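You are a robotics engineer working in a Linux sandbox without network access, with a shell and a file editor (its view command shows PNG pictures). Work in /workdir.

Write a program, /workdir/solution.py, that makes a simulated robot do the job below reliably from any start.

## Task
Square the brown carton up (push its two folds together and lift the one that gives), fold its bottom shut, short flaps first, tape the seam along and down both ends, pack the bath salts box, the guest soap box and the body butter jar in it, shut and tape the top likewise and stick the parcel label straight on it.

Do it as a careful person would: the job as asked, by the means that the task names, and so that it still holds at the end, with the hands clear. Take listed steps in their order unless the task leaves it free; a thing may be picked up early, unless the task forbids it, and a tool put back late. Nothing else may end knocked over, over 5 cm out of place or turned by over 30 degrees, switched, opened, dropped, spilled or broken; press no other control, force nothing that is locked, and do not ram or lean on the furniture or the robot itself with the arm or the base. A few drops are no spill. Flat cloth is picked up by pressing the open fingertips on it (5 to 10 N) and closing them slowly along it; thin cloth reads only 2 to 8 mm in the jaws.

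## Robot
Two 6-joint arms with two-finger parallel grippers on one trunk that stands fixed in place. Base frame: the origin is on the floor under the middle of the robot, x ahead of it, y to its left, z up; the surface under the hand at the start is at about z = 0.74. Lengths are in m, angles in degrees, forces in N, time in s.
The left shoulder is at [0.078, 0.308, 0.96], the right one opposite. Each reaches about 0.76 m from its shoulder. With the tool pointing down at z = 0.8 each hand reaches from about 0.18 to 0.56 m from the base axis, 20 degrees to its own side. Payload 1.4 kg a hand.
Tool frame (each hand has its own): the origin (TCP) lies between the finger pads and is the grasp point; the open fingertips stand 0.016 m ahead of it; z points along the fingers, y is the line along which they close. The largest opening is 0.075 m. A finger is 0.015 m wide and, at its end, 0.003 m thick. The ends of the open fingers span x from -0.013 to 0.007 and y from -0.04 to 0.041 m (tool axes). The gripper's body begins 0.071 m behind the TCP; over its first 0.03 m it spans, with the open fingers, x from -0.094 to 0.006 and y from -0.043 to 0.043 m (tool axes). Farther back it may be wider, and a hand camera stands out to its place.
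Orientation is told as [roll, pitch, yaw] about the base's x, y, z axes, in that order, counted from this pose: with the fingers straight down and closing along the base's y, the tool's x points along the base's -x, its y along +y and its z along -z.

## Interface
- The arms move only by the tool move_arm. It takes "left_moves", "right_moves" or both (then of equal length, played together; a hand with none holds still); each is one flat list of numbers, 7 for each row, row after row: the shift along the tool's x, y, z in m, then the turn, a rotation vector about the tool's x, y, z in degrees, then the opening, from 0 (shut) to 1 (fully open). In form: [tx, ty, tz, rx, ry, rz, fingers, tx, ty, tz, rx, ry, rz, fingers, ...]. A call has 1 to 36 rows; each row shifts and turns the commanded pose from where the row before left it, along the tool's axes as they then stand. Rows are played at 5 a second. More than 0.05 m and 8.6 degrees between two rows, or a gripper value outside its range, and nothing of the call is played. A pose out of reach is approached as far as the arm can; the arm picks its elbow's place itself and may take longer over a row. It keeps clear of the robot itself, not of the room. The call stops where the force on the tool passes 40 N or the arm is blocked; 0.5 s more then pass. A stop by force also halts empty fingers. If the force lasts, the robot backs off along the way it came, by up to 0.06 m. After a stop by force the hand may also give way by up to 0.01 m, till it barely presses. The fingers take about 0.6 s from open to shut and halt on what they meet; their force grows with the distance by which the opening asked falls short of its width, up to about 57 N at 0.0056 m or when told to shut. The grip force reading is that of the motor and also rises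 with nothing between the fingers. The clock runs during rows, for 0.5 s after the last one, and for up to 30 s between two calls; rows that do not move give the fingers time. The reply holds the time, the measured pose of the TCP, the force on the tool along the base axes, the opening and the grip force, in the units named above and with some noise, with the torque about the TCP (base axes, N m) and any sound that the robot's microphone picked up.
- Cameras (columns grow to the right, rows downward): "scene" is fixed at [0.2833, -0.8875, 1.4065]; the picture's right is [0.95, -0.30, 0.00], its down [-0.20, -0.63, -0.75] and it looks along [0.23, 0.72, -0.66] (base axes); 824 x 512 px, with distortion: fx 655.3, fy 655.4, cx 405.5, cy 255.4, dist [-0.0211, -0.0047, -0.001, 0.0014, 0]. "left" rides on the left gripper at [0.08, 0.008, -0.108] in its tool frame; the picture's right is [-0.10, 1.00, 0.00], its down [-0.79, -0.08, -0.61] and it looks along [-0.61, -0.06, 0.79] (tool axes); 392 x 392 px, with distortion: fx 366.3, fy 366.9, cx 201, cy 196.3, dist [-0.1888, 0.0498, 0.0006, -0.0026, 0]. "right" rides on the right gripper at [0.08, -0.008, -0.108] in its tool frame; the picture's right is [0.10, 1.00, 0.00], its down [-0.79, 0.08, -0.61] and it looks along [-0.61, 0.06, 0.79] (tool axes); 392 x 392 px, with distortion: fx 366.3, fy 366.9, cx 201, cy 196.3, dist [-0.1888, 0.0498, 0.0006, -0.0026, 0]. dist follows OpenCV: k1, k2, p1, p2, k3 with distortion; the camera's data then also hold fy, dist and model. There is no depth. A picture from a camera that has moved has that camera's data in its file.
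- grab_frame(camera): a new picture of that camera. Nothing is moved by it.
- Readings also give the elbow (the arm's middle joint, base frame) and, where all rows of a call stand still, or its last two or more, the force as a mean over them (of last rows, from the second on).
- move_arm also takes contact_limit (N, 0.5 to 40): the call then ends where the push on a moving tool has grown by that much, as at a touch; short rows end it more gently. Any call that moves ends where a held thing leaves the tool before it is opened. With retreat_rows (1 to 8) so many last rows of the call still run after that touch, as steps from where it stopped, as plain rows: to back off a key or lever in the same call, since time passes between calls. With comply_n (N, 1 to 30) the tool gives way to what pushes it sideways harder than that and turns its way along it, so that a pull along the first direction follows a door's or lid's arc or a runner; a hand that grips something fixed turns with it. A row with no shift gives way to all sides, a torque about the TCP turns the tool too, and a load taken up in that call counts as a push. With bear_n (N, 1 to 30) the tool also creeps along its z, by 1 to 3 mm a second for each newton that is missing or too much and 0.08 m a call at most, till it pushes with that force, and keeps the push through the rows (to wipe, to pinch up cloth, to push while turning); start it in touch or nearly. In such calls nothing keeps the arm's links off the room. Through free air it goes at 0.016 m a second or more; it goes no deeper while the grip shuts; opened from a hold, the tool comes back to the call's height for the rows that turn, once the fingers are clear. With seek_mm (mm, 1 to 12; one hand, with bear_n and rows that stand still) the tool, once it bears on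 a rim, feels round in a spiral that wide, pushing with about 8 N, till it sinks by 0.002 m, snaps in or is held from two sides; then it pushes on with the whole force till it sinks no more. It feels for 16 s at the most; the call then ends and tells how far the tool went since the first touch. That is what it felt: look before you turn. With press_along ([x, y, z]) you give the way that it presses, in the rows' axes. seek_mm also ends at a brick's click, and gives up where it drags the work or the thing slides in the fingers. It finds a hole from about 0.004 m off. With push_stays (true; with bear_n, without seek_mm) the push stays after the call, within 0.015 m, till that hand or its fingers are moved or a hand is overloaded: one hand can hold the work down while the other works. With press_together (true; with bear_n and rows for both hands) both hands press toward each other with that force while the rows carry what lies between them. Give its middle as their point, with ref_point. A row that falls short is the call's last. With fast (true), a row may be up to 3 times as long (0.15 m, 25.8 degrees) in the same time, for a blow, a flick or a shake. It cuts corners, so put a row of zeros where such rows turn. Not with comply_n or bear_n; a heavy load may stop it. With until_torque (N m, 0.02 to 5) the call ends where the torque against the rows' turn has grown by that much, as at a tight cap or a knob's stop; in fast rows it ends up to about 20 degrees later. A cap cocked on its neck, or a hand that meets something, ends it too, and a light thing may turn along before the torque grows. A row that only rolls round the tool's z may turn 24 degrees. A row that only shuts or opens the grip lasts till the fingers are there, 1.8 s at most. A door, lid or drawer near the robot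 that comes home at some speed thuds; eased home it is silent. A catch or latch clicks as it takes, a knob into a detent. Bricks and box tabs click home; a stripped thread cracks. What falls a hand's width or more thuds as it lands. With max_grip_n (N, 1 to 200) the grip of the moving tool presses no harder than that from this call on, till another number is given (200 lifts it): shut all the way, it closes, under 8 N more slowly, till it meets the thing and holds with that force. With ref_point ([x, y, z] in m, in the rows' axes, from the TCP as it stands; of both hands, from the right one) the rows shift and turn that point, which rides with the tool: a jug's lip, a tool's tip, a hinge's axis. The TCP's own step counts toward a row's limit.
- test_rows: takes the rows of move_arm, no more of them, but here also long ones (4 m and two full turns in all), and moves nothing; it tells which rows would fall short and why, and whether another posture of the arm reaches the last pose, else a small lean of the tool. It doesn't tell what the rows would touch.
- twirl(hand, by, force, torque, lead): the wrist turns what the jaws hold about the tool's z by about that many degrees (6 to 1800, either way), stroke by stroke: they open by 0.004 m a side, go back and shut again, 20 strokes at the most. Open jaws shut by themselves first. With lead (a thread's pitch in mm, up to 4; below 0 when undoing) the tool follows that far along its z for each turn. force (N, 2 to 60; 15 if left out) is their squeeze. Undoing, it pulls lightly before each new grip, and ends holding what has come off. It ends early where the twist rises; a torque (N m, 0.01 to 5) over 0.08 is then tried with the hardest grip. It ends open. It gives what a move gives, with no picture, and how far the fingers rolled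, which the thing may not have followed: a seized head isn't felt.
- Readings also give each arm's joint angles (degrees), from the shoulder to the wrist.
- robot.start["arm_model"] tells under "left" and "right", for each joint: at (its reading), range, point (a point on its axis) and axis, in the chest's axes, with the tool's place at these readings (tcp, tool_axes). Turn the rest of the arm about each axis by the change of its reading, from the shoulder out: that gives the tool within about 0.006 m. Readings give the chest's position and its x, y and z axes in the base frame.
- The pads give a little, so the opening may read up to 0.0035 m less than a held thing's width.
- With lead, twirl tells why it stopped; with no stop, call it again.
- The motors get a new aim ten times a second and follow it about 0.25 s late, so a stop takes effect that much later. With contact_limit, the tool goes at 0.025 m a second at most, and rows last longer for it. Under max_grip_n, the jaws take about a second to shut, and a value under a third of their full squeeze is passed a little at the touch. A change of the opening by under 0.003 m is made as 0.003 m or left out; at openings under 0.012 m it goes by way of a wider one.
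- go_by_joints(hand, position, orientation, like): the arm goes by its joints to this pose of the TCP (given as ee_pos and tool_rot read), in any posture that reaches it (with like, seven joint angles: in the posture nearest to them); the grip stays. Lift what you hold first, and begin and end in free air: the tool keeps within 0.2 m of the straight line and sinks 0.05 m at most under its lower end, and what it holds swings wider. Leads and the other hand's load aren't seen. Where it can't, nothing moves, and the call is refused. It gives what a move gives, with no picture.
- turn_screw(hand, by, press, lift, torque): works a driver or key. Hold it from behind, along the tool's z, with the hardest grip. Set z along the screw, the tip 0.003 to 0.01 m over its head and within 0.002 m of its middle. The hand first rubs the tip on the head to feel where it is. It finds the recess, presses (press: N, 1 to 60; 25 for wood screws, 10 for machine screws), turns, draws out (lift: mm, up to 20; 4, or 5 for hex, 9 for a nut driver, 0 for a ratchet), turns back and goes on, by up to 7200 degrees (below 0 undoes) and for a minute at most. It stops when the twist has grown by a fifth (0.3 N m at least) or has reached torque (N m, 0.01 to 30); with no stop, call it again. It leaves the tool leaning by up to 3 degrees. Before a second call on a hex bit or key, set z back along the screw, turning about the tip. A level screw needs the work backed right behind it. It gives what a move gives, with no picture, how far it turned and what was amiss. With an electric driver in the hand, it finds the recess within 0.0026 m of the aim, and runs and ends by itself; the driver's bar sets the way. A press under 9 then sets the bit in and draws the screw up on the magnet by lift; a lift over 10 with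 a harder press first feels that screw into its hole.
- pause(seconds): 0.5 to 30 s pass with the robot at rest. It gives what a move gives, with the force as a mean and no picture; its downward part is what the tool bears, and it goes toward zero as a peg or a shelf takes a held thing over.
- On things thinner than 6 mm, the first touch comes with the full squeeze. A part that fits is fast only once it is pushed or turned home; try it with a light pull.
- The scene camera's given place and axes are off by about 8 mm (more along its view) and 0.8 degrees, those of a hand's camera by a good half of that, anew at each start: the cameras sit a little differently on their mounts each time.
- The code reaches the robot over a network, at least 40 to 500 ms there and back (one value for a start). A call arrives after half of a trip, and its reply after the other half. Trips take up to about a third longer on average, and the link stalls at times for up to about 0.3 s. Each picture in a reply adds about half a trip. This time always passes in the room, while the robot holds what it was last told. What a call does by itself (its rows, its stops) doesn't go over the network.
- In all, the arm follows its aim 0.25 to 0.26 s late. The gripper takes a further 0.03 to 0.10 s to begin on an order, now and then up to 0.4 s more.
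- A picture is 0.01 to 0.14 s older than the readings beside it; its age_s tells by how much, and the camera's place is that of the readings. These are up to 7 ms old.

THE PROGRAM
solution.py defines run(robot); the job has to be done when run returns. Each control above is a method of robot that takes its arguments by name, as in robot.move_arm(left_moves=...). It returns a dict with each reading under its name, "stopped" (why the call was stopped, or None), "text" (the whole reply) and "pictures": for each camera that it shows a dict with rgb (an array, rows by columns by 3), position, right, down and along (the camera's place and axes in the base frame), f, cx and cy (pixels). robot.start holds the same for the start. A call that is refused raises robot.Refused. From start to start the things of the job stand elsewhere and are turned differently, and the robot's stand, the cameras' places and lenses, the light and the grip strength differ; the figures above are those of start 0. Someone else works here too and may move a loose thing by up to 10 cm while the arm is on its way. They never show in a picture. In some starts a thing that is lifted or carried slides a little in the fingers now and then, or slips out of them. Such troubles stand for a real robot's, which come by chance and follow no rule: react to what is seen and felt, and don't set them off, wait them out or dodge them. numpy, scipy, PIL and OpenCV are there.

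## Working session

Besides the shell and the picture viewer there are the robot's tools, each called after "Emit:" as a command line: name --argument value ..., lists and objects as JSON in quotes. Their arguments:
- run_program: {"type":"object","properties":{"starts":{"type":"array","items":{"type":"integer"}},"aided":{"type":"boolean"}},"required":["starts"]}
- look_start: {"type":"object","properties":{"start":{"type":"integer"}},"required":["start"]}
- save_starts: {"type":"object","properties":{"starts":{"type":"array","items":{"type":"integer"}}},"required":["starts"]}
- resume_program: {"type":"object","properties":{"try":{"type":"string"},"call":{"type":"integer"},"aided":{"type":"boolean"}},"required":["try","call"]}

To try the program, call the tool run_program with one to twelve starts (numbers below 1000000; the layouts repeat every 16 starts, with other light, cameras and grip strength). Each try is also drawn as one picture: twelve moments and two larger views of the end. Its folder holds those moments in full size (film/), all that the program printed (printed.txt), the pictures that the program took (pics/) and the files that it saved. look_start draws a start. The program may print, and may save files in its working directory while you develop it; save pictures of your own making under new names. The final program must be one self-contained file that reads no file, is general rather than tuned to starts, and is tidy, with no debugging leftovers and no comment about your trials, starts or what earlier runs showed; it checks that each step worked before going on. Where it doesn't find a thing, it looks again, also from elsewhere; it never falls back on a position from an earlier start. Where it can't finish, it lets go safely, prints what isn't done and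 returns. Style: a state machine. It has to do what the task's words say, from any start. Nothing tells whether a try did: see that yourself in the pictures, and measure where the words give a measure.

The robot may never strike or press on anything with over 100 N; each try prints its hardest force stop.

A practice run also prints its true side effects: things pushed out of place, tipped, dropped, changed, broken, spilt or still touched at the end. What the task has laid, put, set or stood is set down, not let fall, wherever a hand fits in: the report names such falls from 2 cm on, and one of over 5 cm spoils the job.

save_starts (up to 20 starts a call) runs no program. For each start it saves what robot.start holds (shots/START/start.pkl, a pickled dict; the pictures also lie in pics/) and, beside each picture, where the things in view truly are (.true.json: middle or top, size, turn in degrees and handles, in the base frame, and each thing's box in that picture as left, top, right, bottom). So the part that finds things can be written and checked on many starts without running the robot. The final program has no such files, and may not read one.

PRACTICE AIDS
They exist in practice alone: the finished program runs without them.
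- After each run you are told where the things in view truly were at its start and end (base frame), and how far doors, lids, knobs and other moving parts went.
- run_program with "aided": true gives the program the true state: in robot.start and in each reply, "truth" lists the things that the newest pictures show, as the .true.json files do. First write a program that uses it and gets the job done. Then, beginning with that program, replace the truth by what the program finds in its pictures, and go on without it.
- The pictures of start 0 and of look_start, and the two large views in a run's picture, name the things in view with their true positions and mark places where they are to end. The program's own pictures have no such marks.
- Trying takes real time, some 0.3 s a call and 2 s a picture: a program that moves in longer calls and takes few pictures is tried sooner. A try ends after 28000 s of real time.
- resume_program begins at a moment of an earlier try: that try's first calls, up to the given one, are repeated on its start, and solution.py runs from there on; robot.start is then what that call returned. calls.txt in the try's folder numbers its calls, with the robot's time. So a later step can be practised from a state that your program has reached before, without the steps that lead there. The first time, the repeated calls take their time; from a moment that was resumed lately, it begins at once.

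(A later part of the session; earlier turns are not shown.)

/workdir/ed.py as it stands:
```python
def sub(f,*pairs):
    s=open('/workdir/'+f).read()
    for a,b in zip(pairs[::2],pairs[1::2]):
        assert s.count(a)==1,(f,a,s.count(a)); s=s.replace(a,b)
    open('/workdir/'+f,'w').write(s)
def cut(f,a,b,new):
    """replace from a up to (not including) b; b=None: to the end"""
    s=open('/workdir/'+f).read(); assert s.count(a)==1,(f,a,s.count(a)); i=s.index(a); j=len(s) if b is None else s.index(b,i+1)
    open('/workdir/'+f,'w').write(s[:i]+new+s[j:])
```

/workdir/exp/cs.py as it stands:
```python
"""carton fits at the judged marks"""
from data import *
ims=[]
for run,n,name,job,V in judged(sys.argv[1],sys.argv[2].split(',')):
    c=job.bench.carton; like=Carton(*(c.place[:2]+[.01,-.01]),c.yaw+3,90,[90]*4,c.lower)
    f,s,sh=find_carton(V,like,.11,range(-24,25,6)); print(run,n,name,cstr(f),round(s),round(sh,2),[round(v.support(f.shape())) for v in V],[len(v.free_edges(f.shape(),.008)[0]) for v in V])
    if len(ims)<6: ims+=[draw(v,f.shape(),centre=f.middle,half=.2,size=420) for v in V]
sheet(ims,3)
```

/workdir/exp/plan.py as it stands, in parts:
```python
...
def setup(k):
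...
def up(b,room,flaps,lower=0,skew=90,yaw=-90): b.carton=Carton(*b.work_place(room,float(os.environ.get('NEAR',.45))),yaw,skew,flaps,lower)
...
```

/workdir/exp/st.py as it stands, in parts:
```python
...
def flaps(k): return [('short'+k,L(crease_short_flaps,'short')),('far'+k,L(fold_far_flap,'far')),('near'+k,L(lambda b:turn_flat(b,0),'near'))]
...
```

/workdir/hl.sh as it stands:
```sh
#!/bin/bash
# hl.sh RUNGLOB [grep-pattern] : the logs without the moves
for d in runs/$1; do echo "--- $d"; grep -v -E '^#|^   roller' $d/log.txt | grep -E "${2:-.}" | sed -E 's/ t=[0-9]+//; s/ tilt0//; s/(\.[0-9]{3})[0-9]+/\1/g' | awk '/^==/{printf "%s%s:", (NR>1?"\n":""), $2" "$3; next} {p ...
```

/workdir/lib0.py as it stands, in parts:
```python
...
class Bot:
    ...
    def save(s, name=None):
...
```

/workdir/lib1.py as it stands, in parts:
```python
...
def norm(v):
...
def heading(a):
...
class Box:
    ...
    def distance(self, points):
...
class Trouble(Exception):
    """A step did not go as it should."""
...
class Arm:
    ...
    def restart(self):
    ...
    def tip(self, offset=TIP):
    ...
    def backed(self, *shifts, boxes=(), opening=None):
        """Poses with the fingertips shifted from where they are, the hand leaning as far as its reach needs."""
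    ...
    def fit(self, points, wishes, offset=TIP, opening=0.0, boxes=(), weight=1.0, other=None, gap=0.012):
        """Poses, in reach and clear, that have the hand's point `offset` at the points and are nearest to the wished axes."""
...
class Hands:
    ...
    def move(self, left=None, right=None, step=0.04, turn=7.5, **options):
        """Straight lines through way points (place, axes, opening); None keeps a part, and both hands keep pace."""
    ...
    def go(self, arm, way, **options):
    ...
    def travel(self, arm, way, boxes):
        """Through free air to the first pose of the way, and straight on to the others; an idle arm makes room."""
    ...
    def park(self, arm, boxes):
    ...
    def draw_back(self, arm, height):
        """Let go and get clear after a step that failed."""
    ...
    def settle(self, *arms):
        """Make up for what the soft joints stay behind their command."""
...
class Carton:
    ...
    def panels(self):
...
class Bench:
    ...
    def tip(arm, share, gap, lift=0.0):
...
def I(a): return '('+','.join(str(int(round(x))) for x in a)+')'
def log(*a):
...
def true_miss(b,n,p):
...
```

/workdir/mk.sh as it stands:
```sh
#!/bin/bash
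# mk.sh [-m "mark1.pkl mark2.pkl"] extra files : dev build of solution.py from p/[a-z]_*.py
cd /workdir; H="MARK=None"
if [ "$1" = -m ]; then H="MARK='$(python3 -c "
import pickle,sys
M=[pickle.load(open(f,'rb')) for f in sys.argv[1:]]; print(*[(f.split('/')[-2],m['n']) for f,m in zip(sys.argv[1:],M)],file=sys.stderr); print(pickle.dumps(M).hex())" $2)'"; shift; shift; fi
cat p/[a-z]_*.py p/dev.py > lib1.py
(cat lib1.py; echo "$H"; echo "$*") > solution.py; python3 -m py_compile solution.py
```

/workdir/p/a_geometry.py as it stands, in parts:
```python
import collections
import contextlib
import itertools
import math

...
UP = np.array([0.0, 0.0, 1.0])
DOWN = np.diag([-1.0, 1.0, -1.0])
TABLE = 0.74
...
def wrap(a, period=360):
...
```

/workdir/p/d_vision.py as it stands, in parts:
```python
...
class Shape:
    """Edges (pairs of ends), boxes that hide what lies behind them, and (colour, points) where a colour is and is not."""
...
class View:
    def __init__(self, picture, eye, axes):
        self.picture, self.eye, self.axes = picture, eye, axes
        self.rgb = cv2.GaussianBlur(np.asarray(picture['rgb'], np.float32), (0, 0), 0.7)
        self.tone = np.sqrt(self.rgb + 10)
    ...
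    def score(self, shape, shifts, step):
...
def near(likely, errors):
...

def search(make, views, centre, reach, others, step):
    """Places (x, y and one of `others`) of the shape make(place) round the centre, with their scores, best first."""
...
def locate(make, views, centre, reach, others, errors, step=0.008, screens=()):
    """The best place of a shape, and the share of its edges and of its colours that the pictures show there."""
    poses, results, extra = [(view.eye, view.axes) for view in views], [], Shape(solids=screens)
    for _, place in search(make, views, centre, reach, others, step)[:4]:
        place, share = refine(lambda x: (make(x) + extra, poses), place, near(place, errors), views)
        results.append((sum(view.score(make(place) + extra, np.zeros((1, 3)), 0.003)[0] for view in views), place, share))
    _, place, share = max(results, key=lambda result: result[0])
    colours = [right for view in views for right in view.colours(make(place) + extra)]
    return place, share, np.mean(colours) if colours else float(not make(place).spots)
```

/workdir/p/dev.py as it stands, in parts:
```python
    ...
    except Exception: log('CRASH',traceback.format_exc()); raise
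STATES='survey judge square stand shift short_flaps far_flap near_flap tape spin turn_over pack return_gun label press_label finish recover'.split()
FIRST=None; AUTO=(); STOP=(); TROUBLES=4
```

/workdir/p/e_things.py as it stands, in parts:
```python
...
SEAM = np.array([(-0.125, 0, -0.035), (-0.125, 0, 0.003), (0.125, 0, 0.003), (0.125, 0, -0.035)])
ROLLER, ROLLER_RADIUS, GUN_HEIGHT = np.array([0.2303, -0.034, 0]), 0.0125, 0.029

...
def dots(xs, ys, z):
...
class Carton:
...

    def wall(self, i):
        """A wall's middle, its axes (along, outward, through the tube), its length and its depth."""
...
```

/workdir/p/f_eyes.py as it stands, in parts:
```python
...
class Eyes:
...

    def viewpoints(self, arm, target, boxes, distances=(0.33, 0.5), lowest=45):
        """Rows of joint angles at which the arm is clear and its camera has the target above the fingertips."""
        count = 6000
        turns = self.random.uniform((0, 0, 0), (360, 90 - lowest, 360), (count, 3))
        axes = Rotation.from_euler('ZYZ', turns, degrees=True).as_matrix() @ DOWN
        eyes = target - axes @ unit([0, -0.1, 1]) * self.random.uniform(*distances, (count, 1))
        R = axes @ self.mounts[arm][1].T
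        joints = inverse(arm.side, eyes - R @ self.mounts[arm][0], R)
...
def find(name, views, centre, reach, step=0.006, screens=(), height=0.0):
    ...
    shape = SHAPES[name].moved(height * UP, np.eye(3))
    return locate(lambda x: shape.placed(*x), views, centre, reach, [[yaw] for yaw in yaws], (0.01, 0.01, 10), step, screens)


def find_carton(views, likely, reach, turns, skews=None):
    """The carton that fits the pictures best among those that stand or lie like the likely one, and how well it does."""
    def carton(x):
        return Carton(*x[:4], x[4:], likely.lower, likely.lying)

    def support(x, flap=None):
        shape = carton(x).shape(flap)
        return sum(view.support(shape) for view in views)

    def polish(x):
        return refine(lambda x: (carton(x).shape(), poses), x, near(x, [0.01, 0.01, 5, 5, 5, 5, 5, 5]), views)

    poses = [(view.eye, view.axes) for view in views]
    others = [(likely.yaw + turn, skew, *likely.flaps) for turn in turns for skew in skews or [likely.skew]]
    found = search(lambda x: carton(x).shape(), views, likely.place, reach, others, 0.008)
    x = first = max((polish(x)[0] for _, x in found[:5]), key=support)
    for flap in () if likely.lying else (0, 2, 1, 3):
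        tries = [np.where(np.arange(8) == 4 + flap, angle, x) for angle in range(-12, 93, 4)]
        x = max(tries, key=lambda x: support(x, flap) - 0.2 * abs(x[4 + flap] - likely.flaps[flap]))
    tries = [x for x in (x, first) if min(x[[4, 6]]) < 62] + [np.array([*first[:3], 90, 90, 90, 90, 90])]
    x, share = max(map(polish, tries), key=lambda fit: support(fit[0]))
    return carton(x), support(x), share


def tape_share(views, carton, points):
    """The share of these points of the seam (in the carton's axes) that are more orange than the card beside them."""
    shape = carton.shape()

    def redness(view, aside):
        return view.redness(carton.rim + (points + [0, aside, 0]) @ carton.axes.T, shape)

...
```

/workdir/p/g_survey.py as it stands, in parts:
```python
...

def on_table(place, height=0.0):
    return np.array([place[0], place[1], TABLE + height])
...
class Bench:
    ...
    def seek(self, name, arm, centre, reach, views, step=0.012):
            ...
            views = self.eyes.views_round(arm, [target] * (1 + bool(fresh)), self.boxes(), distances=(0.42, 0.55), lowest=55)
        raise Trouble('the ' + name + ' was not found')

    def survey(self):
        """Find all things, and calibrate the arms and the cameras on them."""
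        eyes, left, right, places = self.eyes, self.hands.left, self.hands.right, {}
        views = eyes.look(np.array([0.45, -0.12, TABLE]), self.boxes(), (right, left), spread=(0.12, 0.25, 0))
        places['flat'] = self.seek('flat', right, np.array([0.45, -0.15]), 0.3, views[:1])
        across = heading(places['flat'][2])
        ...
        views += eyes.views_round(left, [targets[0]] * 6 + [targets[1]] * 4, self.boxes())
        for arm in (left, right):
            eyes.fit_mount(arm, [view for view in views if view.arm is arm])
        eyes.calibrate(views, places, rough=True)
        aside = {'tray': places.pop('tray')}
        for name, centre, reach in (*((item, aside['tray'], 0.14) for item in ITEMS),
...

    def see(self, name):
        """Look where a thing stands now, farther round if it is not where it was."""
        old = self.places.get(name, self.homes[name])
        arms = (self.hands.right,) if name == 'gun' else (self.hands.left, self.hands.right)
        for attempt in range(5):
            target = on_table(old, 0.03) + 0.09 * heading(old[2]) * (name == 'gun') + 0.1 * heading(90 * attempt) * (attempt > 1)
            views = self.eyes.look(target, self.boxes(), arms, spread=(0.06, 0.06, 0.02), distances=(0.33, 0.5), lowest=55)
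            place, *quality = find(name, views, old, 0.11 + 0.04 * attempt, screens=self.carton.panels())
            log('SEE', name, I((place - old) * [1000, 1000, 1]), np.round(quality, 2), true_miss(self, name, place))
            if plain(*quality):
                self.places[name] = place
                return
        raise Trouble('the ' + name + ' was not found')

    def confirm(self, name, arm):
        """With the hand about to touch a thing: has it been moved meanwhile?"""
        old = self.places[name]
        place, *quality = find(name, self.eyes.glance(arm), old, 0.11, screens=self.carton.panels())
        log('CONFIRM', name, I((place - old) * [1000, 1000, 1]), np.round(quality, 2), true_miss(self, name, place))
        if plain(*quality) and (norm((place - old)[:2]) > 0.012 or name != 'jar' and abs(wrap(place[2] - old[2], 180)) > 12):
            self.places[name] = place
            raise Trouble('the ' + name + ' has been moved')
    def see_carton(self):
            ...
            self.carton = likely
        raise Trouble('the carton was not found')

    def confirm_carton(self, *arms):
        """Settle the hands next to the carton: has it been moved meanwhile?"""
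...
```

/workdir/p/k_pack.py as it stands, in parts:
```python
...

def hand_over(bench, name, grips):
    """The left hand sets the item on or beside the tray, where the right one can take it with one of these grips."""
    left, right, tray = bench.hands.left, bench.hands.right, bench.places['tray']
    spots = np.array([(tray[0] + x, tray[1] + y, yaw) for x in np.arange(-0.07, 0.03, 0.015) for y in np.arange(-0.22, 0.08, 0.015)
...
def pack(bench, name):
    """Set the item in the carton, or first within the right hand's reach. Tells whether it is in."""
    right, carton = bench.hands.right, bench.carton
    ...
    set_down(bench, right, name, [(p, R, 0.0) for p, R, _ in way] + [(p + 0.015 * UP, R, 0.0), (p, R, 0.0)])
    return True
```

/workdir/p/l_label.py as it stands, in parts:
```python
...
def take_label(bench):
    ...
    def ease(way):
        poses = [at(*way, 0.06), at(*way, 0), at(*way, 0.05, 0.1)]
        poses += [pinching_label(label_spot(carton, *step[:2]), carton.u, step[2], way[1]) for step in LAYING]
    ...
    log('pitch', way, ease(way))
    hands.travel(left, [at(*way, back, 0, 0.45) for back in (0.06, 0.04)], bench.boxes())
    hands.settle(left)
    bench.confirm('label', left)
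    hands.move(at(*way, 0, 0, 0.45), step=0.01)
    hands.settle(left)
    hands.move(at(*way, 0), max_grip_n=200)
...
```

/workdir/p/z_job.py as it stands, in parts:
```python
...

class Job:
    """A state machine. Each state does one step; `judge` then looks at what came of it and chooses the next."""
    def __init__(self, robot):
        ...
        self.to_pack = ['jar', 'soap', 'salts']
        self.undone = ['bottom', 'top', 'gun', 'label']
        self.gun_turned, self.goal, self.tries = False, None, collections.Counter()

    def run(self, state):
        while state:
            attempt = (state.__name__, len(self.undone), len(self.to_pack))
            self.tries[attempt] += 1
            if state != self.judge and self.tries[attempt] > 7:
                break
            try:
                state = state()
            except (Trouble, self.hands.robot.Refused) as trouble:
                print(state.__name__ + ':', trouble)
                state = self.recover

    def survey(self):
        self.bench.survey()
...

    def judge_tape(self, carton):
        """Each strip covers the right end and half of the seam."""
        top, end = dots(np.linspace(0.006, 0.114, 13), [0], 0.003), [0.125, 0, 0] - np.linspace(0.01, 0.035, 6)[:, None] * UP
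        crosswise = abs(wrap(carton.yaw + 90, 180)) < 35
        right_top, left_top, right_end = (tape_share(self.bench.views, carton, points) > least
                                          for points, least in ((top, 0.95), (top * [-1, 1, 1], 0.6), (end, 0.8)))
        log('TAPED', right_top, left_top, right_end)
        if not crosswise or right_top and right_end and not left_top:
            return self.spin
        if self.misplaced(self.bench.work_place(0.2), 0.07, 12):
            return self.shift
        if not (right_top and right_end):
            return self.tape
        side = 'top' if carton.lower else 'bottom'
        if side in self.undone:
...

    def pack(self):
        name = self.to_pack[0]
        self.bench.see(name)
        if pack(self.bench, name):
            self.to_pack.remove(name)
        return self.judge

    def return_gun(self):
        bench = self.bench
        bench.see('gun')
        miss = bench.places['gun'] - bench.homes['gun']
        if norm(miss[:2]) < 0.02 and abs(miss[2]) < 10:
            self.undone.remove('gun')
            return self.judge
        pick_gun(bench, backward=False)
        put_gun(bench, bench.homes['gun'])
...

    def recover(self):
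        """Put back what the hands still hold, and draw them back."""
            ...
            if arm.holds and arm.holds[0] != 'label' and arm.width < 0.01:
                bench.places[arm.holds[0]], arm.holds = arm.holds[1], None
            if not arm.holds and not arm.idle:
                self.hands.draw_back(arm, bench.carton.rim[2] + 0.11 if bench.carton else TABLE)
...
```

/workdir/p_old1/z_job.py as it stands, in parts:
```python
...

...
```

View /workdir/v/a.png

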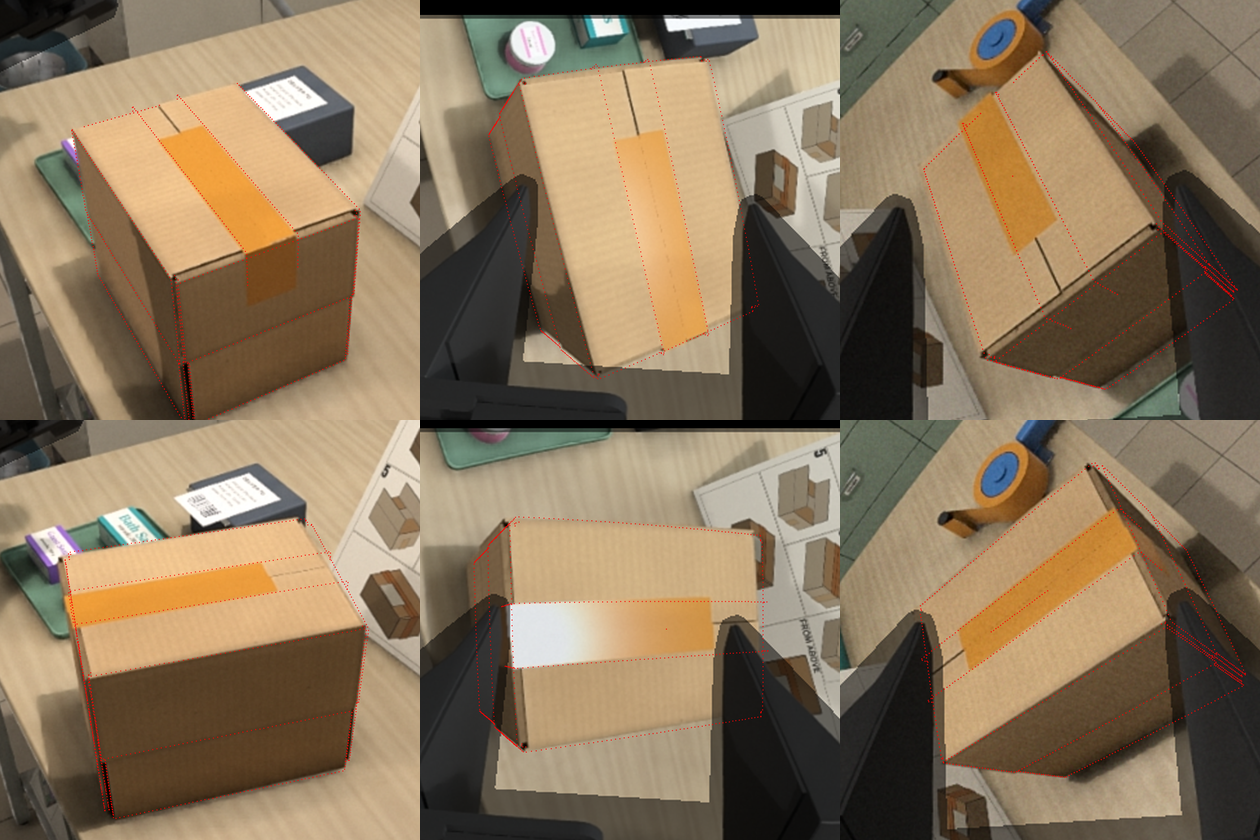

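```bash
cd /workdir && cat > /tmp/e.py <<'EOF'
from ed import *
sub('p/a_geometry.py','import contextlib\n','import contextlib\nimport copy\n')
sub('p/d_vision.py','''def search(make,''','''def refine_place(make, x, errors, views):
    """Refine the place of the shape make(x), with each camera a little free. Also gives the views as they then stand."""
    def model(z):
        return make(z[:len(x)]), [(view.eye + shift, view.axes) for view, shift in zip(views, z[len(x):].reshape(-1, 3))]

    z, aligned = np.concatenate([x, np.zeros(3 * len(views))]), [copy.copy(view) for view in views]
    errors = np.concatenate([errors, np.repeat([0.004 if view.arm else 0.002 for view in views], 3)])
    z, share = refine(model, z, near(z, errors), aligned)
    return z[:len(x)], share, aligned


def search(make,''',
'''    poses, results, extra = [(view.eye, view.axes) for view in views], [], Shape(solids=screens)
    for _, place in search(make, views, centre, reach, others, step)[:4]:
        place, share = refine(lambda x: (make(x) + extra, poses), place, near(place, errors), views)
        results.append((sum(view.score(make(place) + extra, np.zeros((1, 3)), 0.003)[0] for view in views), place, share))
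    _, place, share = max(results, key=lambda result: result[0])
    colours = [right for view in views for right in view.colours(make(place) + extra)]
''','''    def shape(x):
        return make(x) + Shape(solids=screens)

    fits = [refine_place(shape, x, errors, views) for _, x in search(shape, views, centre, reach, others, step)[:4]]
    place, share, views = max(fits, key=lambda fit: sum(view.score(shape(fit[0]), np.zeros((1, 3)), 0.003)[0] for view in fit[2]))
    colours = [right for view in views for right in view.colours(shape(place))]
''',
'''        self.picture, self.eye, self.axes = picture, eye, axes
''','''        self.picture, self.eye, self.axes, self.arm = picture, eye, axes, None
''')
sub('p/f_eyes.py','(0.01, 0.01, 10), step, screens)','(0.02, 0.02, 10), step, screens)')
cut('p/f_eyes.py','def find_carton(','def tape_share(','''def find_carton(views, likely, reach, turns, skews=None):
    """The carton that fits the pictures best among those that stand or lie like the likely one, and how well it does."""
    def carton(x):
        return Carton(*x[:4], x[4:], likely.lower, likely.lying)

    def support(x, seen, flap=None):
        shape = carton(x).shape(flap)
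        return sum(view.support(shape) for view in seen)

    def best_of(tries):
        fits = [refine_place(lambda x: carton(x).shape(), x, [0.02, 0.02, 5, 5, 5, 5, 5, 5], views) for x in tries]
        return max(fits, key=lambda fit: support(fit[0], fit[2]))

    others = [(likely.yaw + turn, skew, *likely.flaps) for turn in turns for skew in skews or [likely.skew]]
    first, _, aligned = best_of(x for _, x in search(lambda x: carton(x).shape(), views, likely.place, reach, others, 0.008)[:5])
    x = first
    for flap in () if likely.lying else (0, 2, 1, 3):
        tries = [np.where(np.arange(8) == 4 + flap, angle, x) for angle in range(-12, 93, 4)]
        x = max(tries, key=lambda x: support(x, aligned, flap) - 0.2 * abs(x[4 + flap] - likely.flaps[flap]))
    x, share, aligned = best_of([x for x in (x, first) if min(x[[4, 6]]) < 62] + [np.array([*first[:3], 90, 90, 90, 90, 90])])
    return carton(x), support(x, aligned), share


''')
sub('p/f_eyes.py','''    shape = carton.shape()

    def redness''','''    shape = carton.shape()
    views = refine_place(lambda x: shape, [], [], views)[2]

    def redness''',
'''    def viewpoints(self, arm, target, boxes, distances=(0.33, 0.5), lowest=45):
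        """Rows of joint angles at which the arm is clear and its camera has the target above the fingertips."""
''','''    def viewpoints(self, arm, target, boxes, distances=(0.33, 0.5), lowest=45, facing=UP):
        """Rows of joint angles at which the arm is clear and its camera has the target, which faces it, above the fingertips."""
''','''        axes = Rotation.from_euler('ZYZ', turns, degrees=True).as_matrix() @ DOWN
''','''        axes = Rotation.from_euler('ZYZ', turns, degrees=True).as_matrix() @ DOWN
        axes = axes[axes[:, :, 2] @ facing < -0.5]
''','self.random.uniform(*distances, (count, 1))','self.random.uniform(*distances, (len(axes), 1))')
sub('p/g_survey.py','''        views = eyes.look(np.array([0.45, -0.12, TABLE]), self.boxes(), (right, left), spread=(0.12, 0.25, 0))
''','''        for arm in (left, right):
            self.hands.park(arm, self.boxes())
        views = eyes.glance()
''')
cut('p/z_job.py','    def judge_tape(','        side = ','''    def judge_tape(self, carton):
        """Each strip covers the right end and half of the seam."""
        bench, half = self.bench, dots(np.linspace(0.006, 0.114, 13), [0], 0.003)
        if abs(wrap(carton.yaw + 90, 180)) > 35:
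            return self.spin
        if self.misplaced(bench.work_place(0.2), 0.07, 12):
            return self.shift
        views = bench.views + bench.see_right_end()
        log('TAPED', *(round(tape_share(views, carton, points), 2) for points in (half, half * [-1, 1, 1], END_TAPE)))
        if tape_share(views, carton, half) < 0.95 or tape_share(views, carton, END_TAPE) < 0.8:
            return self.tape
        if tape_share(views, carton, half * [-1, 1, 1]) < 0.6:
            return self.spin
''')
sub('p/e_things.py','''ROLLER, ROLLER_RADIUS''','''END_TAPE = np.array([(0.125, 0, -depth) for depth in np.linspace(0.01, 0.035, 6)])
ROLLER, ROLLER_RADIUS''')
sub('p/g_survey.py','''    def confirm_carton(''','''    def see_right_end(self):
        end = self.carton.rim + LONG / 2 * self.carton.u - 0.02 * UP
        return self.eyes.views_round(self.hands.right, [end], self.boxes(), distances=(0.25, 0.42), lowest=20, facing=self.carton.u)

    def confirm_carton(''')
EOF
PYTHONPATH=. python3 /tmp/e.py; ./mk.sh; cd exp; time python3 -W ignore cf.py 101_start13 100_start9;  time python3 -W ignore cs.py 101_start13 shift,turn_over,spin | cut -c1-70; cd ..; cat > exp/ve.py <<'EOF'
from plan import *
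for k in range(16):
    rb,job,b=setup(k); out=[]
    for room,low in((.155,0),(.2,0),(.155,90),(.2,90)):
        up(b,room,(90,)*4,low); c=b.carton; job.hands.park(job.hands.left,b.boxes()); out.append(len(b.eyes.viewpoints(b.hands.right,c.rim+.12*c.u-.02*UP,b.boxes(),distances=(.25,.42),lowest=20,facing=c.u)))
    print(k,out,end=' ')
EOF
python3 -W ignore exp/ve.py
```

```text
101_start13 jar3(0,-1,0)(100,83) jar2(6,0,0)(97,94) soap3(-4,-4,0)(82,83) soap2(2,0,0)(96,100) salts3(1,-3,-1)(94,97) salts2(-2,1,0)(100,100) salts3(1,0,0)(74,79) salts3(0,-1,-1)(84,77) salts3(4,0,1)(72,69) salts3(2,-1,-1)(87,77) salts2(2,1,0)(100,100) salts3(-2,3,-1)(82,89) salts2(2,2,0)(100,100)
100_start9 jar3(0,-1,0)(99,79) jar2(-1,-2,0)(100,73) soap3(-1,0,0)(99,97) soap2(-1,2,0)(100,89) salts3(0,0,0)(82,79) salts2(1,-1,0)(100,53)
101_start13 348 spin legs(495,-259,-89,91)(90,90,90,90) 317 0.75 [142,
101_start13 368 spin legs(509,-315,-12,90)(90,90,90,90) 392 0.83 [201,
101_start13 400 shift legs(518,-307,-96,90)(90,90,90,90) 373 0.75 [146
101_start13 512 turn_over legs(497,-259,-92,90)(90,90,90,90) 376 0.82 
0 [19, 21, 46, 39] 1 [18, 18, 46, 37] 2 [19, 21, 61, 48] 3 [15, 19, 55, 42] 4 [28, 22, 72, 56] 5 [20, 22, 62, 49] 6 [16, 20, 58, 47] 7 [15, 19, 53, 42] 8 [22, 23, 61, 50] 9 [14, 13, 40, 27] 10 [28, 22, 73, 56] 11 [20, 20, 57, 47] 12 [14, 14, 41, 25] 13 [18, 11, 34, 23] 14 [18, 19, 46, 38] 15 [18, 19, 46, 38] 
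real	0m12.142s
user	0m20.482s
sys	0m0.263s

real	0m6.303s
user	0m7.829s
sys	0m0.127s
```

```bash
cd /workdir && cat > /tmp/e.py <<'EOF'
from ed import *
sub('p/z_job.py','''        views = bench.views + bench.see_right_end()
''','''        views = bench.views + ([] if tape_share(bench.views, carton, END_TAPE) > 0.8 else bench.see_right_end())
''')
sub('p/g_survey.py','views_round(self.hands.right, [end], self','views_round(self.hands.right, [end] * 2, self')
EOF
PYTHONPATH=. python3 /tmp/e.py; ls runs/100_start9 | grep mark | tail -8; ./hl.sh 100_start9 "==|TAPED" | tail -8 | cut -c1-80
```

```text
mark_0870-tape.pkl
mark_0911-judge.pkl
mark_0917-tape.pkl
mark_0958-judge.pkl
mark_0964-tape.pkl
mark_1005-judge.pkl
mark_1011-tape.pkl
mark_1052-judge.pkl
tape 870:
judge 911: TAPED True True False;
tape 917:
judge 958: TAPED True True False;
tape 964:
judge 1005: TAPED True True False;
tape 1011:
judge 1052: TAPED True True False;
```

```bash
cd /workdir && ./mk.sh -m "runs/100_start9/mark_0911-judge.pkl" "AUTO=('label','press_label'); TROUBLES=1"
```

```text
('100_start9', 911)
```

Emit:
resume_program --try "100_start9" --call 911 --aided true

```text
start 9: the program ran to its end; ended at 2114 s after 88 calls; force stops 0; side effects: none; picture: runs/102_start9/film.png
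truly, at the start (base frame, m): brown carton middle [0.407, -0.266, 0.742], turned -83.0 degrees; bath salts box middle [0.49, 0.0, 0.763], turned -90.0 degrees; brown carton inside top [0.363, -0.272, 0.828], turned -83.0 degrees; guest soap box middle [0.395, 0.042, 0.759], turned -90.0 degrees; body butter jar middle [0.395, -0.055, 0.764], turned -90.0 degrees; parcel label middle [0.618, 0.006, 0.815], turned -109.0 degrees; brown carton left bottom flap middle [0.314, -0.243, 0.749], turned to 0.0 degrees (shut 90.0, open 0.0); brown carton front bottom flap middle [0.314, -0.278, 0.742], turned to 0.0 degrees (shut 90.0, open 0.0); brown carton left wall middle [0.403, -0.232, 0.749], turned to 2.0 degrees (shut 90.0, open 0.0); brown carton back bottom flap middle [0.335, -0.447, 0.752], turned to 0.0 degrees (shut 90.0, open 0.0); brown carton left top flap middle [0.492, -0.221, 0.749], turned to 0.0 degrees (shut 90.0, open 0.0); brown carton front top flap middle [0.5, -0.255, 0.742], turned to 0.0 degrees (shut 90.0, open 0.0); brown carton back wall middle [0.428, -0.435, 0.752], turned to 178.0 degrees (shut 90.0, open 0.0); brown carton right bottom flap middle [0.343, -0.481, 0.745], turned to -0.0 degrees (shut 90.0, open 0.0); brown carton back top flap middle [0.521, -0.423, 0.752], turned to 0.0 degrees (shut 90.0, open 0.0); toiletries tray middle [0.44, 0.0, 0.745], turned -90.0 degrees
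truly, at the end (base frame, m): brown carton middle [0.547, -0.296, 0.792], turned -87.0 degrees; parcel label middle [0.618, 0.006, 0.815], turned -109.0 degrees; toiletries tray middle [0.44, 0.0, 0.745], turned -90.0 degrees; label feeder middle [0.642, -0.003, 0.777], turned -109.0 degrees; brown carton back top flap middle [0.416, -0.302, 0.843], turned to 90.3 degrees (shut 90.0, open 0.0); brown carton right top flap middle [0.464, -0.379, 0.839], turned to 90.0 degrees (shut 90.0, open 0.0); brown carton left wall middle [0.454, -0.179, 0.792], turned to 90.2 degrees (shut 90.0, open 0.0); brown carton front top flap middle [0.504, -0.298, 0.843], turned to 90.1 degrees (shut 90.0, open 0.0); brown carton back wall middle [0.373, -0.304, 0.792], turned to 89.8 degrees (shut 90.0, open 0.0); brown carton right wall middle [0.466, -0.422, 0.792], turned to 90.2 degrees (shut 90.0, open 0.0); brown carton left top flap middle [0.456, -0.222, 0.839], turned to 90.0 degrees (shut 90.0, open 0.0); brown carton back bottom flap middle [0.416, -0.302, 0.742], turned to 90.0 degrees (shut 90.0, open 0.0); blue parts tray middle [0.45, -0.19, 0.607], turned -90.0 degrees; blue tape gun middle [0.463, -0.637, 0.769], turned 16.0 degrees; mixer body middle [0.451, -0.09, 0.487], turned -90.0 degrees; teal parts tray middle [0.46, -0.44, 0.604], turned -90.0 degrees
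truly, parts that move: brown carton left bottom flap turns from 90 (shut) to 0 (open) degrees: 0 at the start, 0 to 101.9 on the way, 89.7 at the end; brown carton front bottom flap turns from 90 (shut) to 0 (open) degrees: 0 at the start, -2.4 to 90.3 on the way, 90 at the end; brown carton left wall turns from 90 (shut) to 0 (open) degrees: 2 at the start, 2 to 135 on the way, 90.2 at the end; brown carton back bottom flap turns from 90 (shut) to 0 (open) degrees: 0 at the start, -7.9 to 90.3 on the way, 90 at the end; brown carton left top flap turns from 90 (shut) to 0 (open) degrees: 0 at the start, 0 to 110.9 on the way, 90 at the end; brown carton front top flap turns from 90 (shut) to 0 (open) degrees: 0 at the start, -4 to 90.3 on the way, 90.1 at the end; brown carton back wall turns from 90 (shut) to 0 (open) degrees: 178 at the start, 45 to 178 on the way, 89.8 at the end; brown carton right bottom flap turns from 90 (shut) to 0 (open) degrees: -0 at the start, -2.2 to 113 on the way, 89.7 at the end
label: the label has been moved
label: the label has been moved
```

```bash
cd /workdir && W=250 ./hl.sh "102*"; ls runs/102_start9/pics | tail -4; python3 -W ignore pc.py 3 400 102_start9 @0.618,0.006,0.8,0.14 $(grep -n "CONFIRM label" -B1 runs/102_start9/log.txt | grep -o "#[0-9]*" | head -1 | tr -d '#' | awk '{print $1+3, $1+4":l", $1-6":l"}')
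```

```text
--- runs/102_start9
judge 912: CARTON up(448,-307,-88,91)(90,90,90,90) 324 0.88 miss(1,0,0,1)(0,0,0,0); TAPED 1.0 1.0 1.0;
return_gun 918: SEE gun (-2,6,0) [0.95 1.  ] miss(1,1,0); CONFIRM gun (-1,0,-1) [0.86 1.  ] miss(0,1,-1); gunwidth 0.021;
return_gun 937: SEE gun (-3,5,-1) [0.92 1.  ] miss(1,1,-1);
judge 941: CARTON up(448,-307,-88,90)(90,90,90,90) 375 0.83 miss(1,-1,0,0)(0,0,0,0); TAPED 1.0 1.0 1.0;
label 947: SEE label (-3,-1,0) [1. 1.] miss(-3,0,0); pitch (10, 1) 0.019; CONFIRM label (-58,19,5) [0.76 0.56] miss(-60,19,5); PRINT label: the label has been moved;
recover 968:
judge 970: CARTON up(448,-306,-88,91)(90,90,90,90) 374 0.88 miss(1,1,0,1)(0,0,0,0); TAPED 1.0 1.0 1.0;
label 977: SEE label (58,-19,-5) [1. 1.] miss(-3,0,0); pitch (10, 1) 0.019; CONFIRM label (33,-32,-33) [0.72 0.59] miss(31,-31,-34); PRINT label: the label has been moved;
recover 998: HALT;
994_scene.json
994_scene.png
995_right.json
995_right.png
```

View /workdir/v/a.png

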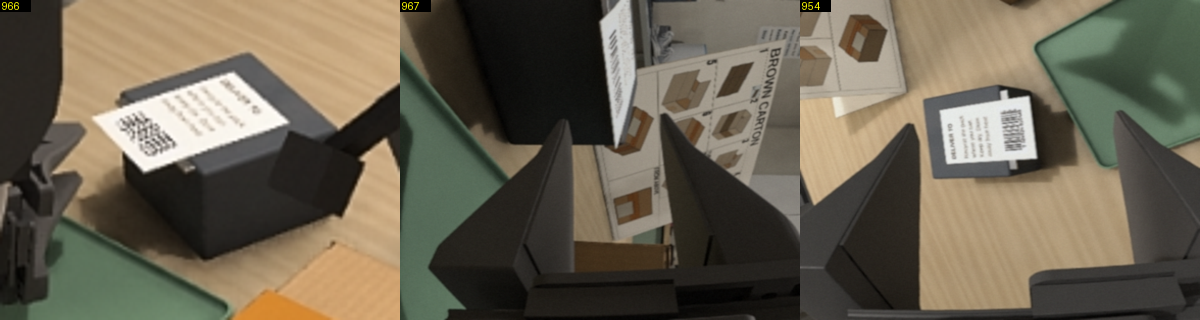

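```bash
cd /workdir && cat > /tmp/e.py <<'EOF'
from ed import *
sub('p/g_survey.py','''        place, *quality = find(name, self.eyes.glance(arm), old, 0.11, screens=self.carton.panels())
        log('CONFIRM', name, I((place - old) * [1000, 1000, 1]), np.round(quality, 2), true_miss(self, name, place))
        if plain(*quality) and (norm((place - old)[:2]) > 0.012 or name != 'jar' and abs(wrap(place[2] - old[2], 180)) > 12):
''','''        place, share, colours = find(name, self.eyes.glance(arm), old, 0.11, screens=self.carton.panels())
        log('CONFIRM', name, I((place - old) * [1000, 1000, 1]), np.round([share, colours], 2), true_miss(self, name, place))
        turned = name != 'jar' and abs(wrap(place[2] - old[2], 180)) > 12
        if share > 0.8 and colours > 0.5 and (turned or norm((place - old)[:2]) > 0.012):
''')
sub('p/l_label.py','''    hands.travel(left, [at(*way, back, 0, 0.45) for back in (0.06, 0.04)], bench.boxes())
    hands.settle(left)
    bench.confirm('label', left)
    hands.move(at(*way, 0, 0, 0.45), step=0.01)
''','''    hands.travel(left, [at(*way, 0.04, 0.07, 1.0)], bench.boxes())
    hands.settle(left)
    bench.confirm('label', left)
    hands.move([at(*way, 0.04, 0.03, 0.45), at(*way, 0.03, 0, 0.45)], step=0.015)
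    hands.settle(left)
    hands.move(at(*way, 0, 0, 0.45), step=0.01)
''','poses = [at(*way, 0.06), at(*way, 0), at(*way, 0.05, 0.1)]','poses = [at(*way, 0.04), at(*way, 0), at(*way, 0.05, 0.1)]')
EOF
PYTHONPATH=. python3 /tmp/e.py; ./mk.sh -m "runs/102_start9/mark_0947-label.pkl" "AUTO=('label','press_label'); TROUBLES=0"; tail -3 runs/102_start9/calls.txt
```

```text
997 2112.0 s grab_frame
998 2112.8 s grab_frame
999 2113.4 s grab_frame('102_start9', 947)
```

Emit:
resume_program --try "102_start9" --call 947 --aided true

```text
start 9: the program ran to its end; ended at 2229 s after 149 calls; force stops 0; side effects: none; picture: runs/103_start9/film.png
truly, at the start (base frame, m): brown carton middle [0.407, -0.266, 0.742], turned -83.0 degrees; bath salts box middle [0.49, 0.0, 0.763], turned -90.0 degrees; brown carton inside top [0.363, -0.272, 0.828], turned -83.0 degrees; guest soap box middle [0.395, 0.042, 0.759], turned -90.0 degrees; body butter jar middle [0.395, -0.055, 0.764], turned -90.0 degrees; parcel label middle [0.618, 0.006, 0.815], turned -109.0 degrees; brown carton left bottom flap middle [0.314, -0.243, 0.749], turned to 0.0 degrees (shut 90.0, open 0.0); brown carton front bottom flap middle [0.314, -0.278, 0.742], turned to 0.0 degrees (shut 90.0, open 0.0); brown carton left wall middle [0.403, -0.232, 0.749], turned to 2.0 degrees (shut 90.0, open 0.0); brown carton back bottom flap middle [0.335, -0.447, 0.752], turned to 0.0 degrees (shut 90.0, open 0.0); brown carton left top flap middle [0.492, -0.221, 0.749], turned to 0.0 degrees (shut 90.0, open 0.0); brown carton front top flap middle [0.5, -0.255, 0.742], turned to 0.0 degrees (shut 90.0, open 0.0); brown carton back wall middle [0.428, -0.435, 0.752], turned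 to 178.0 degrees (shut 90.0, open 0.0); brown carton right bottom flap middle [0.343, -0.481, 0.745], turned to -0.0 degrees (shut 90.0, open 0.0); brown carton back top flap middle [0.521, -0.423, 0.752], turned to 0.0 degrees (shut 90.0, open 0.0); toiletries tray middle [0.44, 0.0, 0.745], turned -90.0 degrees
truly, at the end (base frame, m): brown carton middle [0.547, -0.294, 0.792], turned -87.0 degrees; parcel label middle [0.417, -0.301, 0.845], turned -178.0 degrees; brown carton back top flap middle [0.416, -0.3, 0.843], turned to 90.1 degrees (shut 90.0, open 0.0); brown carton right top flap middle [0.464, -0.377, 0.839], turned to 89.8 degrees (shut 90.0, open 0.0); brown carton front top flap middle [0.504, -0.297, 0.843], turned to 89.9 degrees (shut 90.0, open 0.0); brown carton back wall middle [0.373, -0.303, 0.792], turned to 89.8 degrees (shut 90.0, open 0.0); brown carton right wall middle [0.466, -0.42, 0.792], turned to 90.2 degrees (shut 90.0, open 0.0); brown carton left top flap middle [0.456, -0.22, 0.839], turned to 89.8 degrees (shut 90.0, open 0.0); brown carton back bottom flap middle [0.416, -0.3, 0.742], turned to 90.0 degrees (shut 90.0, open 0.0); brown carton left wall middle [0.453, -0.177, 0.792], turned to 90.2 degrees (shut 90.0, open 0.0); blue tape gun middle [0.463, -0.637, 0.769], turned 16.0 degrees; teal parts tray middle [0.46, -0.44, 0.604], turned -90.0 degrees
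truly, parts that move: brown carton left bottom flap turns from 90 (shut) to 0 (open) degrees: 0 at the start, 0 to 0 on the way, 0 at the end; brown carton front bottom flap turns from 90 (shut) to 0 (open) degrees: 0 at the start, 0 to 0 on the way, 0 at the end; brown carton left wall turns from 90 (shut) to 0 (open) degrees: 2 at the start, 2 to 90.2 on the way, 90.2 at the end; brown carton back bottom flap turns from 90 (shut) to 0 (open) degrees: 0 at the start, 0 to 90 on the way, 90 at the end; brown carton left top flap turns from 90 (shut) to 0 (open) degrees: 0 at the start, 0 to 90 on the way, 89.8 at the end; brown carton front top flap turns from 90 (shut) to 0 (open) degrees: 0 at the start, 0 to 90.1 on the way, 89.9 at the end; brown carton back wall turns from 90 (shut) to 0 (open) degrees: 178 at the start, 89.8 to 178 on the way, 89.8 at the end; brown carton right bottom flap turns from 90 (shut) to 0 (open) degrees: -0 at the start, -0 to -0 on the way, -0 at the end
```

```bash
cd /workdir && W=420 ./hl.sh "103*"; source seg.sh; W=75 seg 103_start9 label press_label | grep "^#" | sed -E 's/ up\(.*//' | tail -16 | paste - -; N=$(grep -o "== press_label [0-9]*" runs/103_start9/log.txt | grep -o "[0-9]*$"); python3 -W ignore pc.py 3 400 103_start9 @0.43,-0.30,0.85,0.15 $((N-22)) $((N-12)) $((N-4)) $((N+4)) $((N+5)):r 2000
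```

```text
--- runs/103_start9
label 948: SEE label (-3,0,0) [1. 1.] miss(-3,0,0); pitch (10, 1) 0.019; CONFIRM label (1,2,0) [1.   0.97] miss(-2,2,0); HANG (1,-8) (1,14) [1. 1.] label(17,-37,86) yaw0.0 tilt35(56,116); OVER label(9,-42,41) yaw-1.0 tilt35(10,71);
press_label 1014: CARTON up(448,-305,-88,91)(90,90,90,90) 288 0.8 miss(1,0,0,1)(0,0,0,0);
finish 1094: END label(0,-43,2) yaw-1.0(2,2);
#975 L(571,10,823)e(0,-1,7)f(-4,1,4)w34	#978 L(571,11,816)e(0,0,1)f(0,0,1)w34
#980 L(570,12,812)e(0,1,-2)f(0,-2,0)w0	#982 L(523,27,911)e(-1,-1,-4)f(5,-2,-4)w0
#984 L(413,-282,959)e(2,3,4)f(-5,8,1)w0	#987 L(412,-285,956)e(1,0,1)f(-6,6,1)w0
#989 R(406,-368,1054)e(2,0,-2)f(4,-1,4)w75	#995 L(409,-276,906)e(-1,1,-4)f(0,-1,3)w0
#998 L(409,-277,909)e(0,0,-1)f(0,-1,1)w0	#1001 L(407,-263,863)e(-2,-2,5)f(-5,4,2)w0
#1003 R(413,-373,914)e(-1,-2,-1)f(-6,3,-1)w0	#1006 R(413,-372,914)e(-1,0,-1)f(6,-4,1)w0
#1008 R(411,-351,849)e(-2,5,10)f(-5,-3,14)w0	#1010 L(407,-262,860)e(-2,-2,2)f(-3,4,1)w11
#1012 L(408,-185,918)e(3,-3,-2)f(3,-5,-3)w11	#1014 R(413,-351,912)e(2,-1,-6)f(1,-1,-3)w0
```

View /workdir/v/a.png

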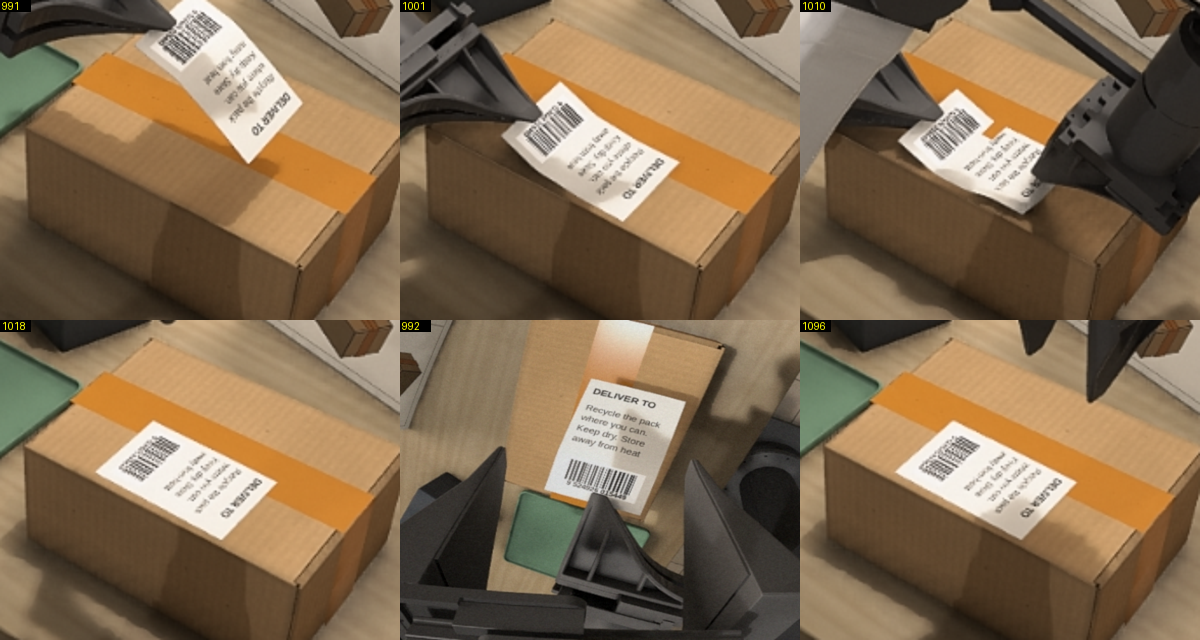

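```bash
cd /workdir; python3 -c "
from PIL import Image
a=Image.open('runs/101_start2/pics/441_left.png').crop((0,170,240,380)).resize((720,630),Image.LANCZOS)
b=Image.open('runs/101_start2/pics/738_right.png').crop((220,0,392,200)).resize((542,630),Image.LANCZOS)
c=Image.new('RGB',(1262,630)); c.paste(a,(0,0)); c.paste(b,(720,0)); c.save('v/a.png')"
```

```text
(no output)
```

View /workdir/v/a.png

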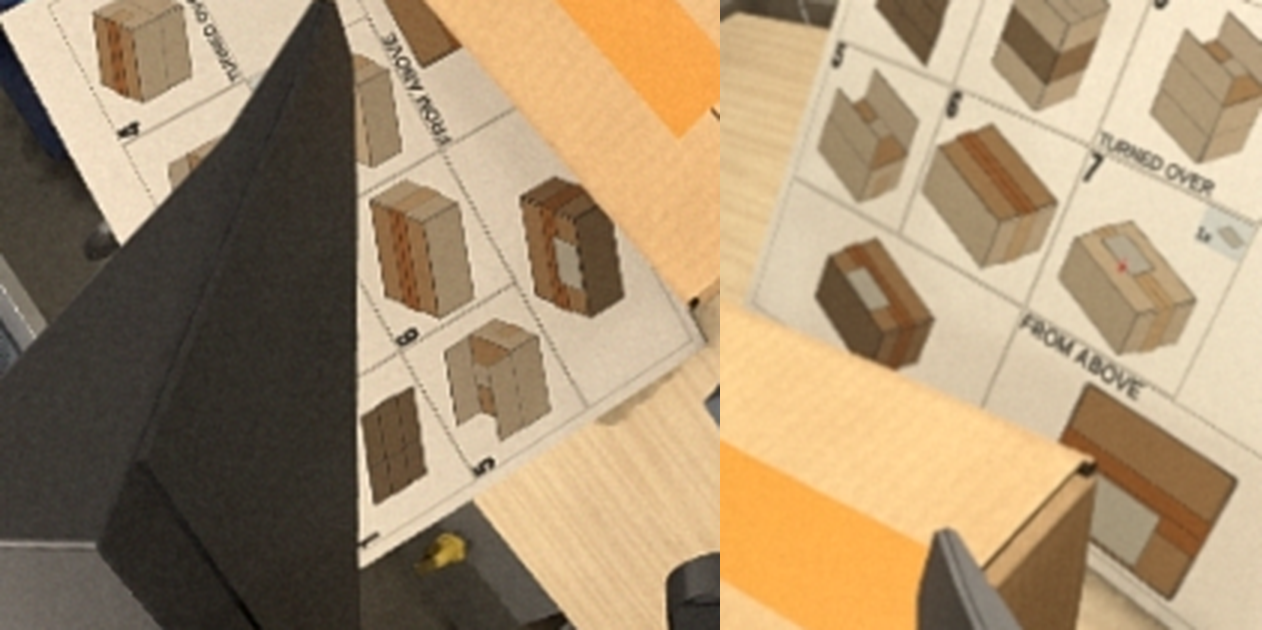

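```bash
cd /workdir && cat > /tmp/e.py <<'EOF'
from ed import *
cut('p/g_survey.py','    def see(self, name):','    def confirm(self','''    def see(self, name):
        """Look where a thing stands now, farther round if it is not where it was."""
        old, left, right = self.places.get(name, self.homes[name]), self.hands.left, self.hands.right
        for attempt in range(6):
            target = on_table(old, 0.03) + 0.09 * heading(old[2]) * (name == 'gun') + 0.1 * heading(90 * attempt) * (attempt > 1)
            inside = self.carton.surrounds(target)
            views = self.eyes.look(target, self.boxes(), (right,) if inside or name == 'gun' else (left, right),
                                   spread=(0.06, 0.06, 0.02), distances=(0.33, 0.5), lowest=76 if inside else 55)
            place, *quality = find(name, views, old, 0.11 + 0.03 * attempt, screens=self.carton.panels())
            log('SEE', name, I((place - old) * [1000, 1000, 1]), np.round(quality, 2), true_miss(self, name, place))
            if plain(*quality):
                self.places[name] = place
                return place
        raise NotFound('the ' + name + ' was not found')

''')
sub('p/g_survey.py',"raise Trouble('the ' + name + ' was not found')","raise NotFound('the ' + name + ' was not found')",
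"raise Trouble('the carton was not found')","raise NotFound('the carton was not found')",
'''def on_table(''','''class NotFound(Trouble):
    """No picture shows the thing."""


def on_table(''')
sub('p/e_things.py','''    def wall(self, i):''','''    def surrounds(self, place):
        return Box(self.place, self.yaw, [LONG / 2, SHORT / 2, 1]).distance(np.array([*place[:2], TABLE])) < 0

    def wall(self, i):''')
sub('p/k_pack.py','''    """Set the item in the carton, or first within the right hand's reach. Tells whether it is in."""''','''    """Set the item in the carton, or first within the right hand's reach."""''',
'''        hand_over(bench, name, grips)
        return False
''','''        return hand_over(bench, name, grips)
''','''    return True
''','''    bench.places[name] = np.array([*p[:2], carton.yaw])
''')
cut('p/z_job.py','    def pack(self):','    def return_gun(','''    def pack(self):
        """An item counts as packed once it is seen in the carton, or was let go there and shows nowhere else."""
        bench, name = self.bench, self.to_pack[0]
        try:
            bench.see(name)
        except NotFound:
            if not bench.carton.surrounds(bench.places[name]):
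                raise
        if bench.carton.surrounds(bench.places[name]):
            del bench.places[self.to_pack.pop(0)]
            return self.judge
        pack(bench, name)
        return self.pack

''')
cut('p/z_job.py','    def run(self, state):','    def survey(self):','''    def run(self, state):
        while state:
            attempt = (state, len(self.undone), len(self.to_pack))
            self.tries[attempt] += 1
            if state != self.judge and self.tries[attempt] > PATIENCE:
                state = self.give_up
            try:
                state = state()
            except (Trouble, ValueError, self.hands.robot.Refused) as trouble:
                print(state.__name__ + ':', trouble)
                state = None if state == self.give_up else self.recover

''')
sub('p/z_job.py','''class Job:''','''PATIENCE = 10
TASKS = {'bottom': 'shutting and taping the bottom', 'top': 'shutting and taping the top', 'gun': 'putting the tape gun back',
         'label': 'sticking the label on'}


class Job:''',"self.undone = ['bottom', 'top', 'gun', 'label']","self.undone = list(TASKS)",
'''    def recover(self):''','''    def give_up(self):
        """Lower what is still held till it touches, let go and get clear."""
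        print('Not done:', ', '.join([TASKS[task] for task in self.undone] + ['packing the ' + name for name in self.to_pack]))
        for arm in self.arms:
            if arm.holds:
                arm.restart()
                with contextlib.suppress(Trouble):
                    self.hands.go(arm, arm.backed((TABLE - arm.tip()[2]) * UP), step=0.01, contact_limit=12)
            if not arm.idle:
                self.hands.draw_back(arm, TABLE + 0.3)
        self.finish()

    def recover(self):''',
'''                bench.places[arm.holds[0]], arm.holds = arm.holds[1], None
''','''                bench.places[arm.holds[0]], arm.holds = np.array([*arm.p[:2], arm.holds[1][2]]), None
''')
sub('p/dev.py',"finish recover'","finish recover give_up'")
EOF
PYTHONPATH=. python3 /tmp/e.py; ./mk.sh "TROUBLES=5"
```

```text
(no output)
```

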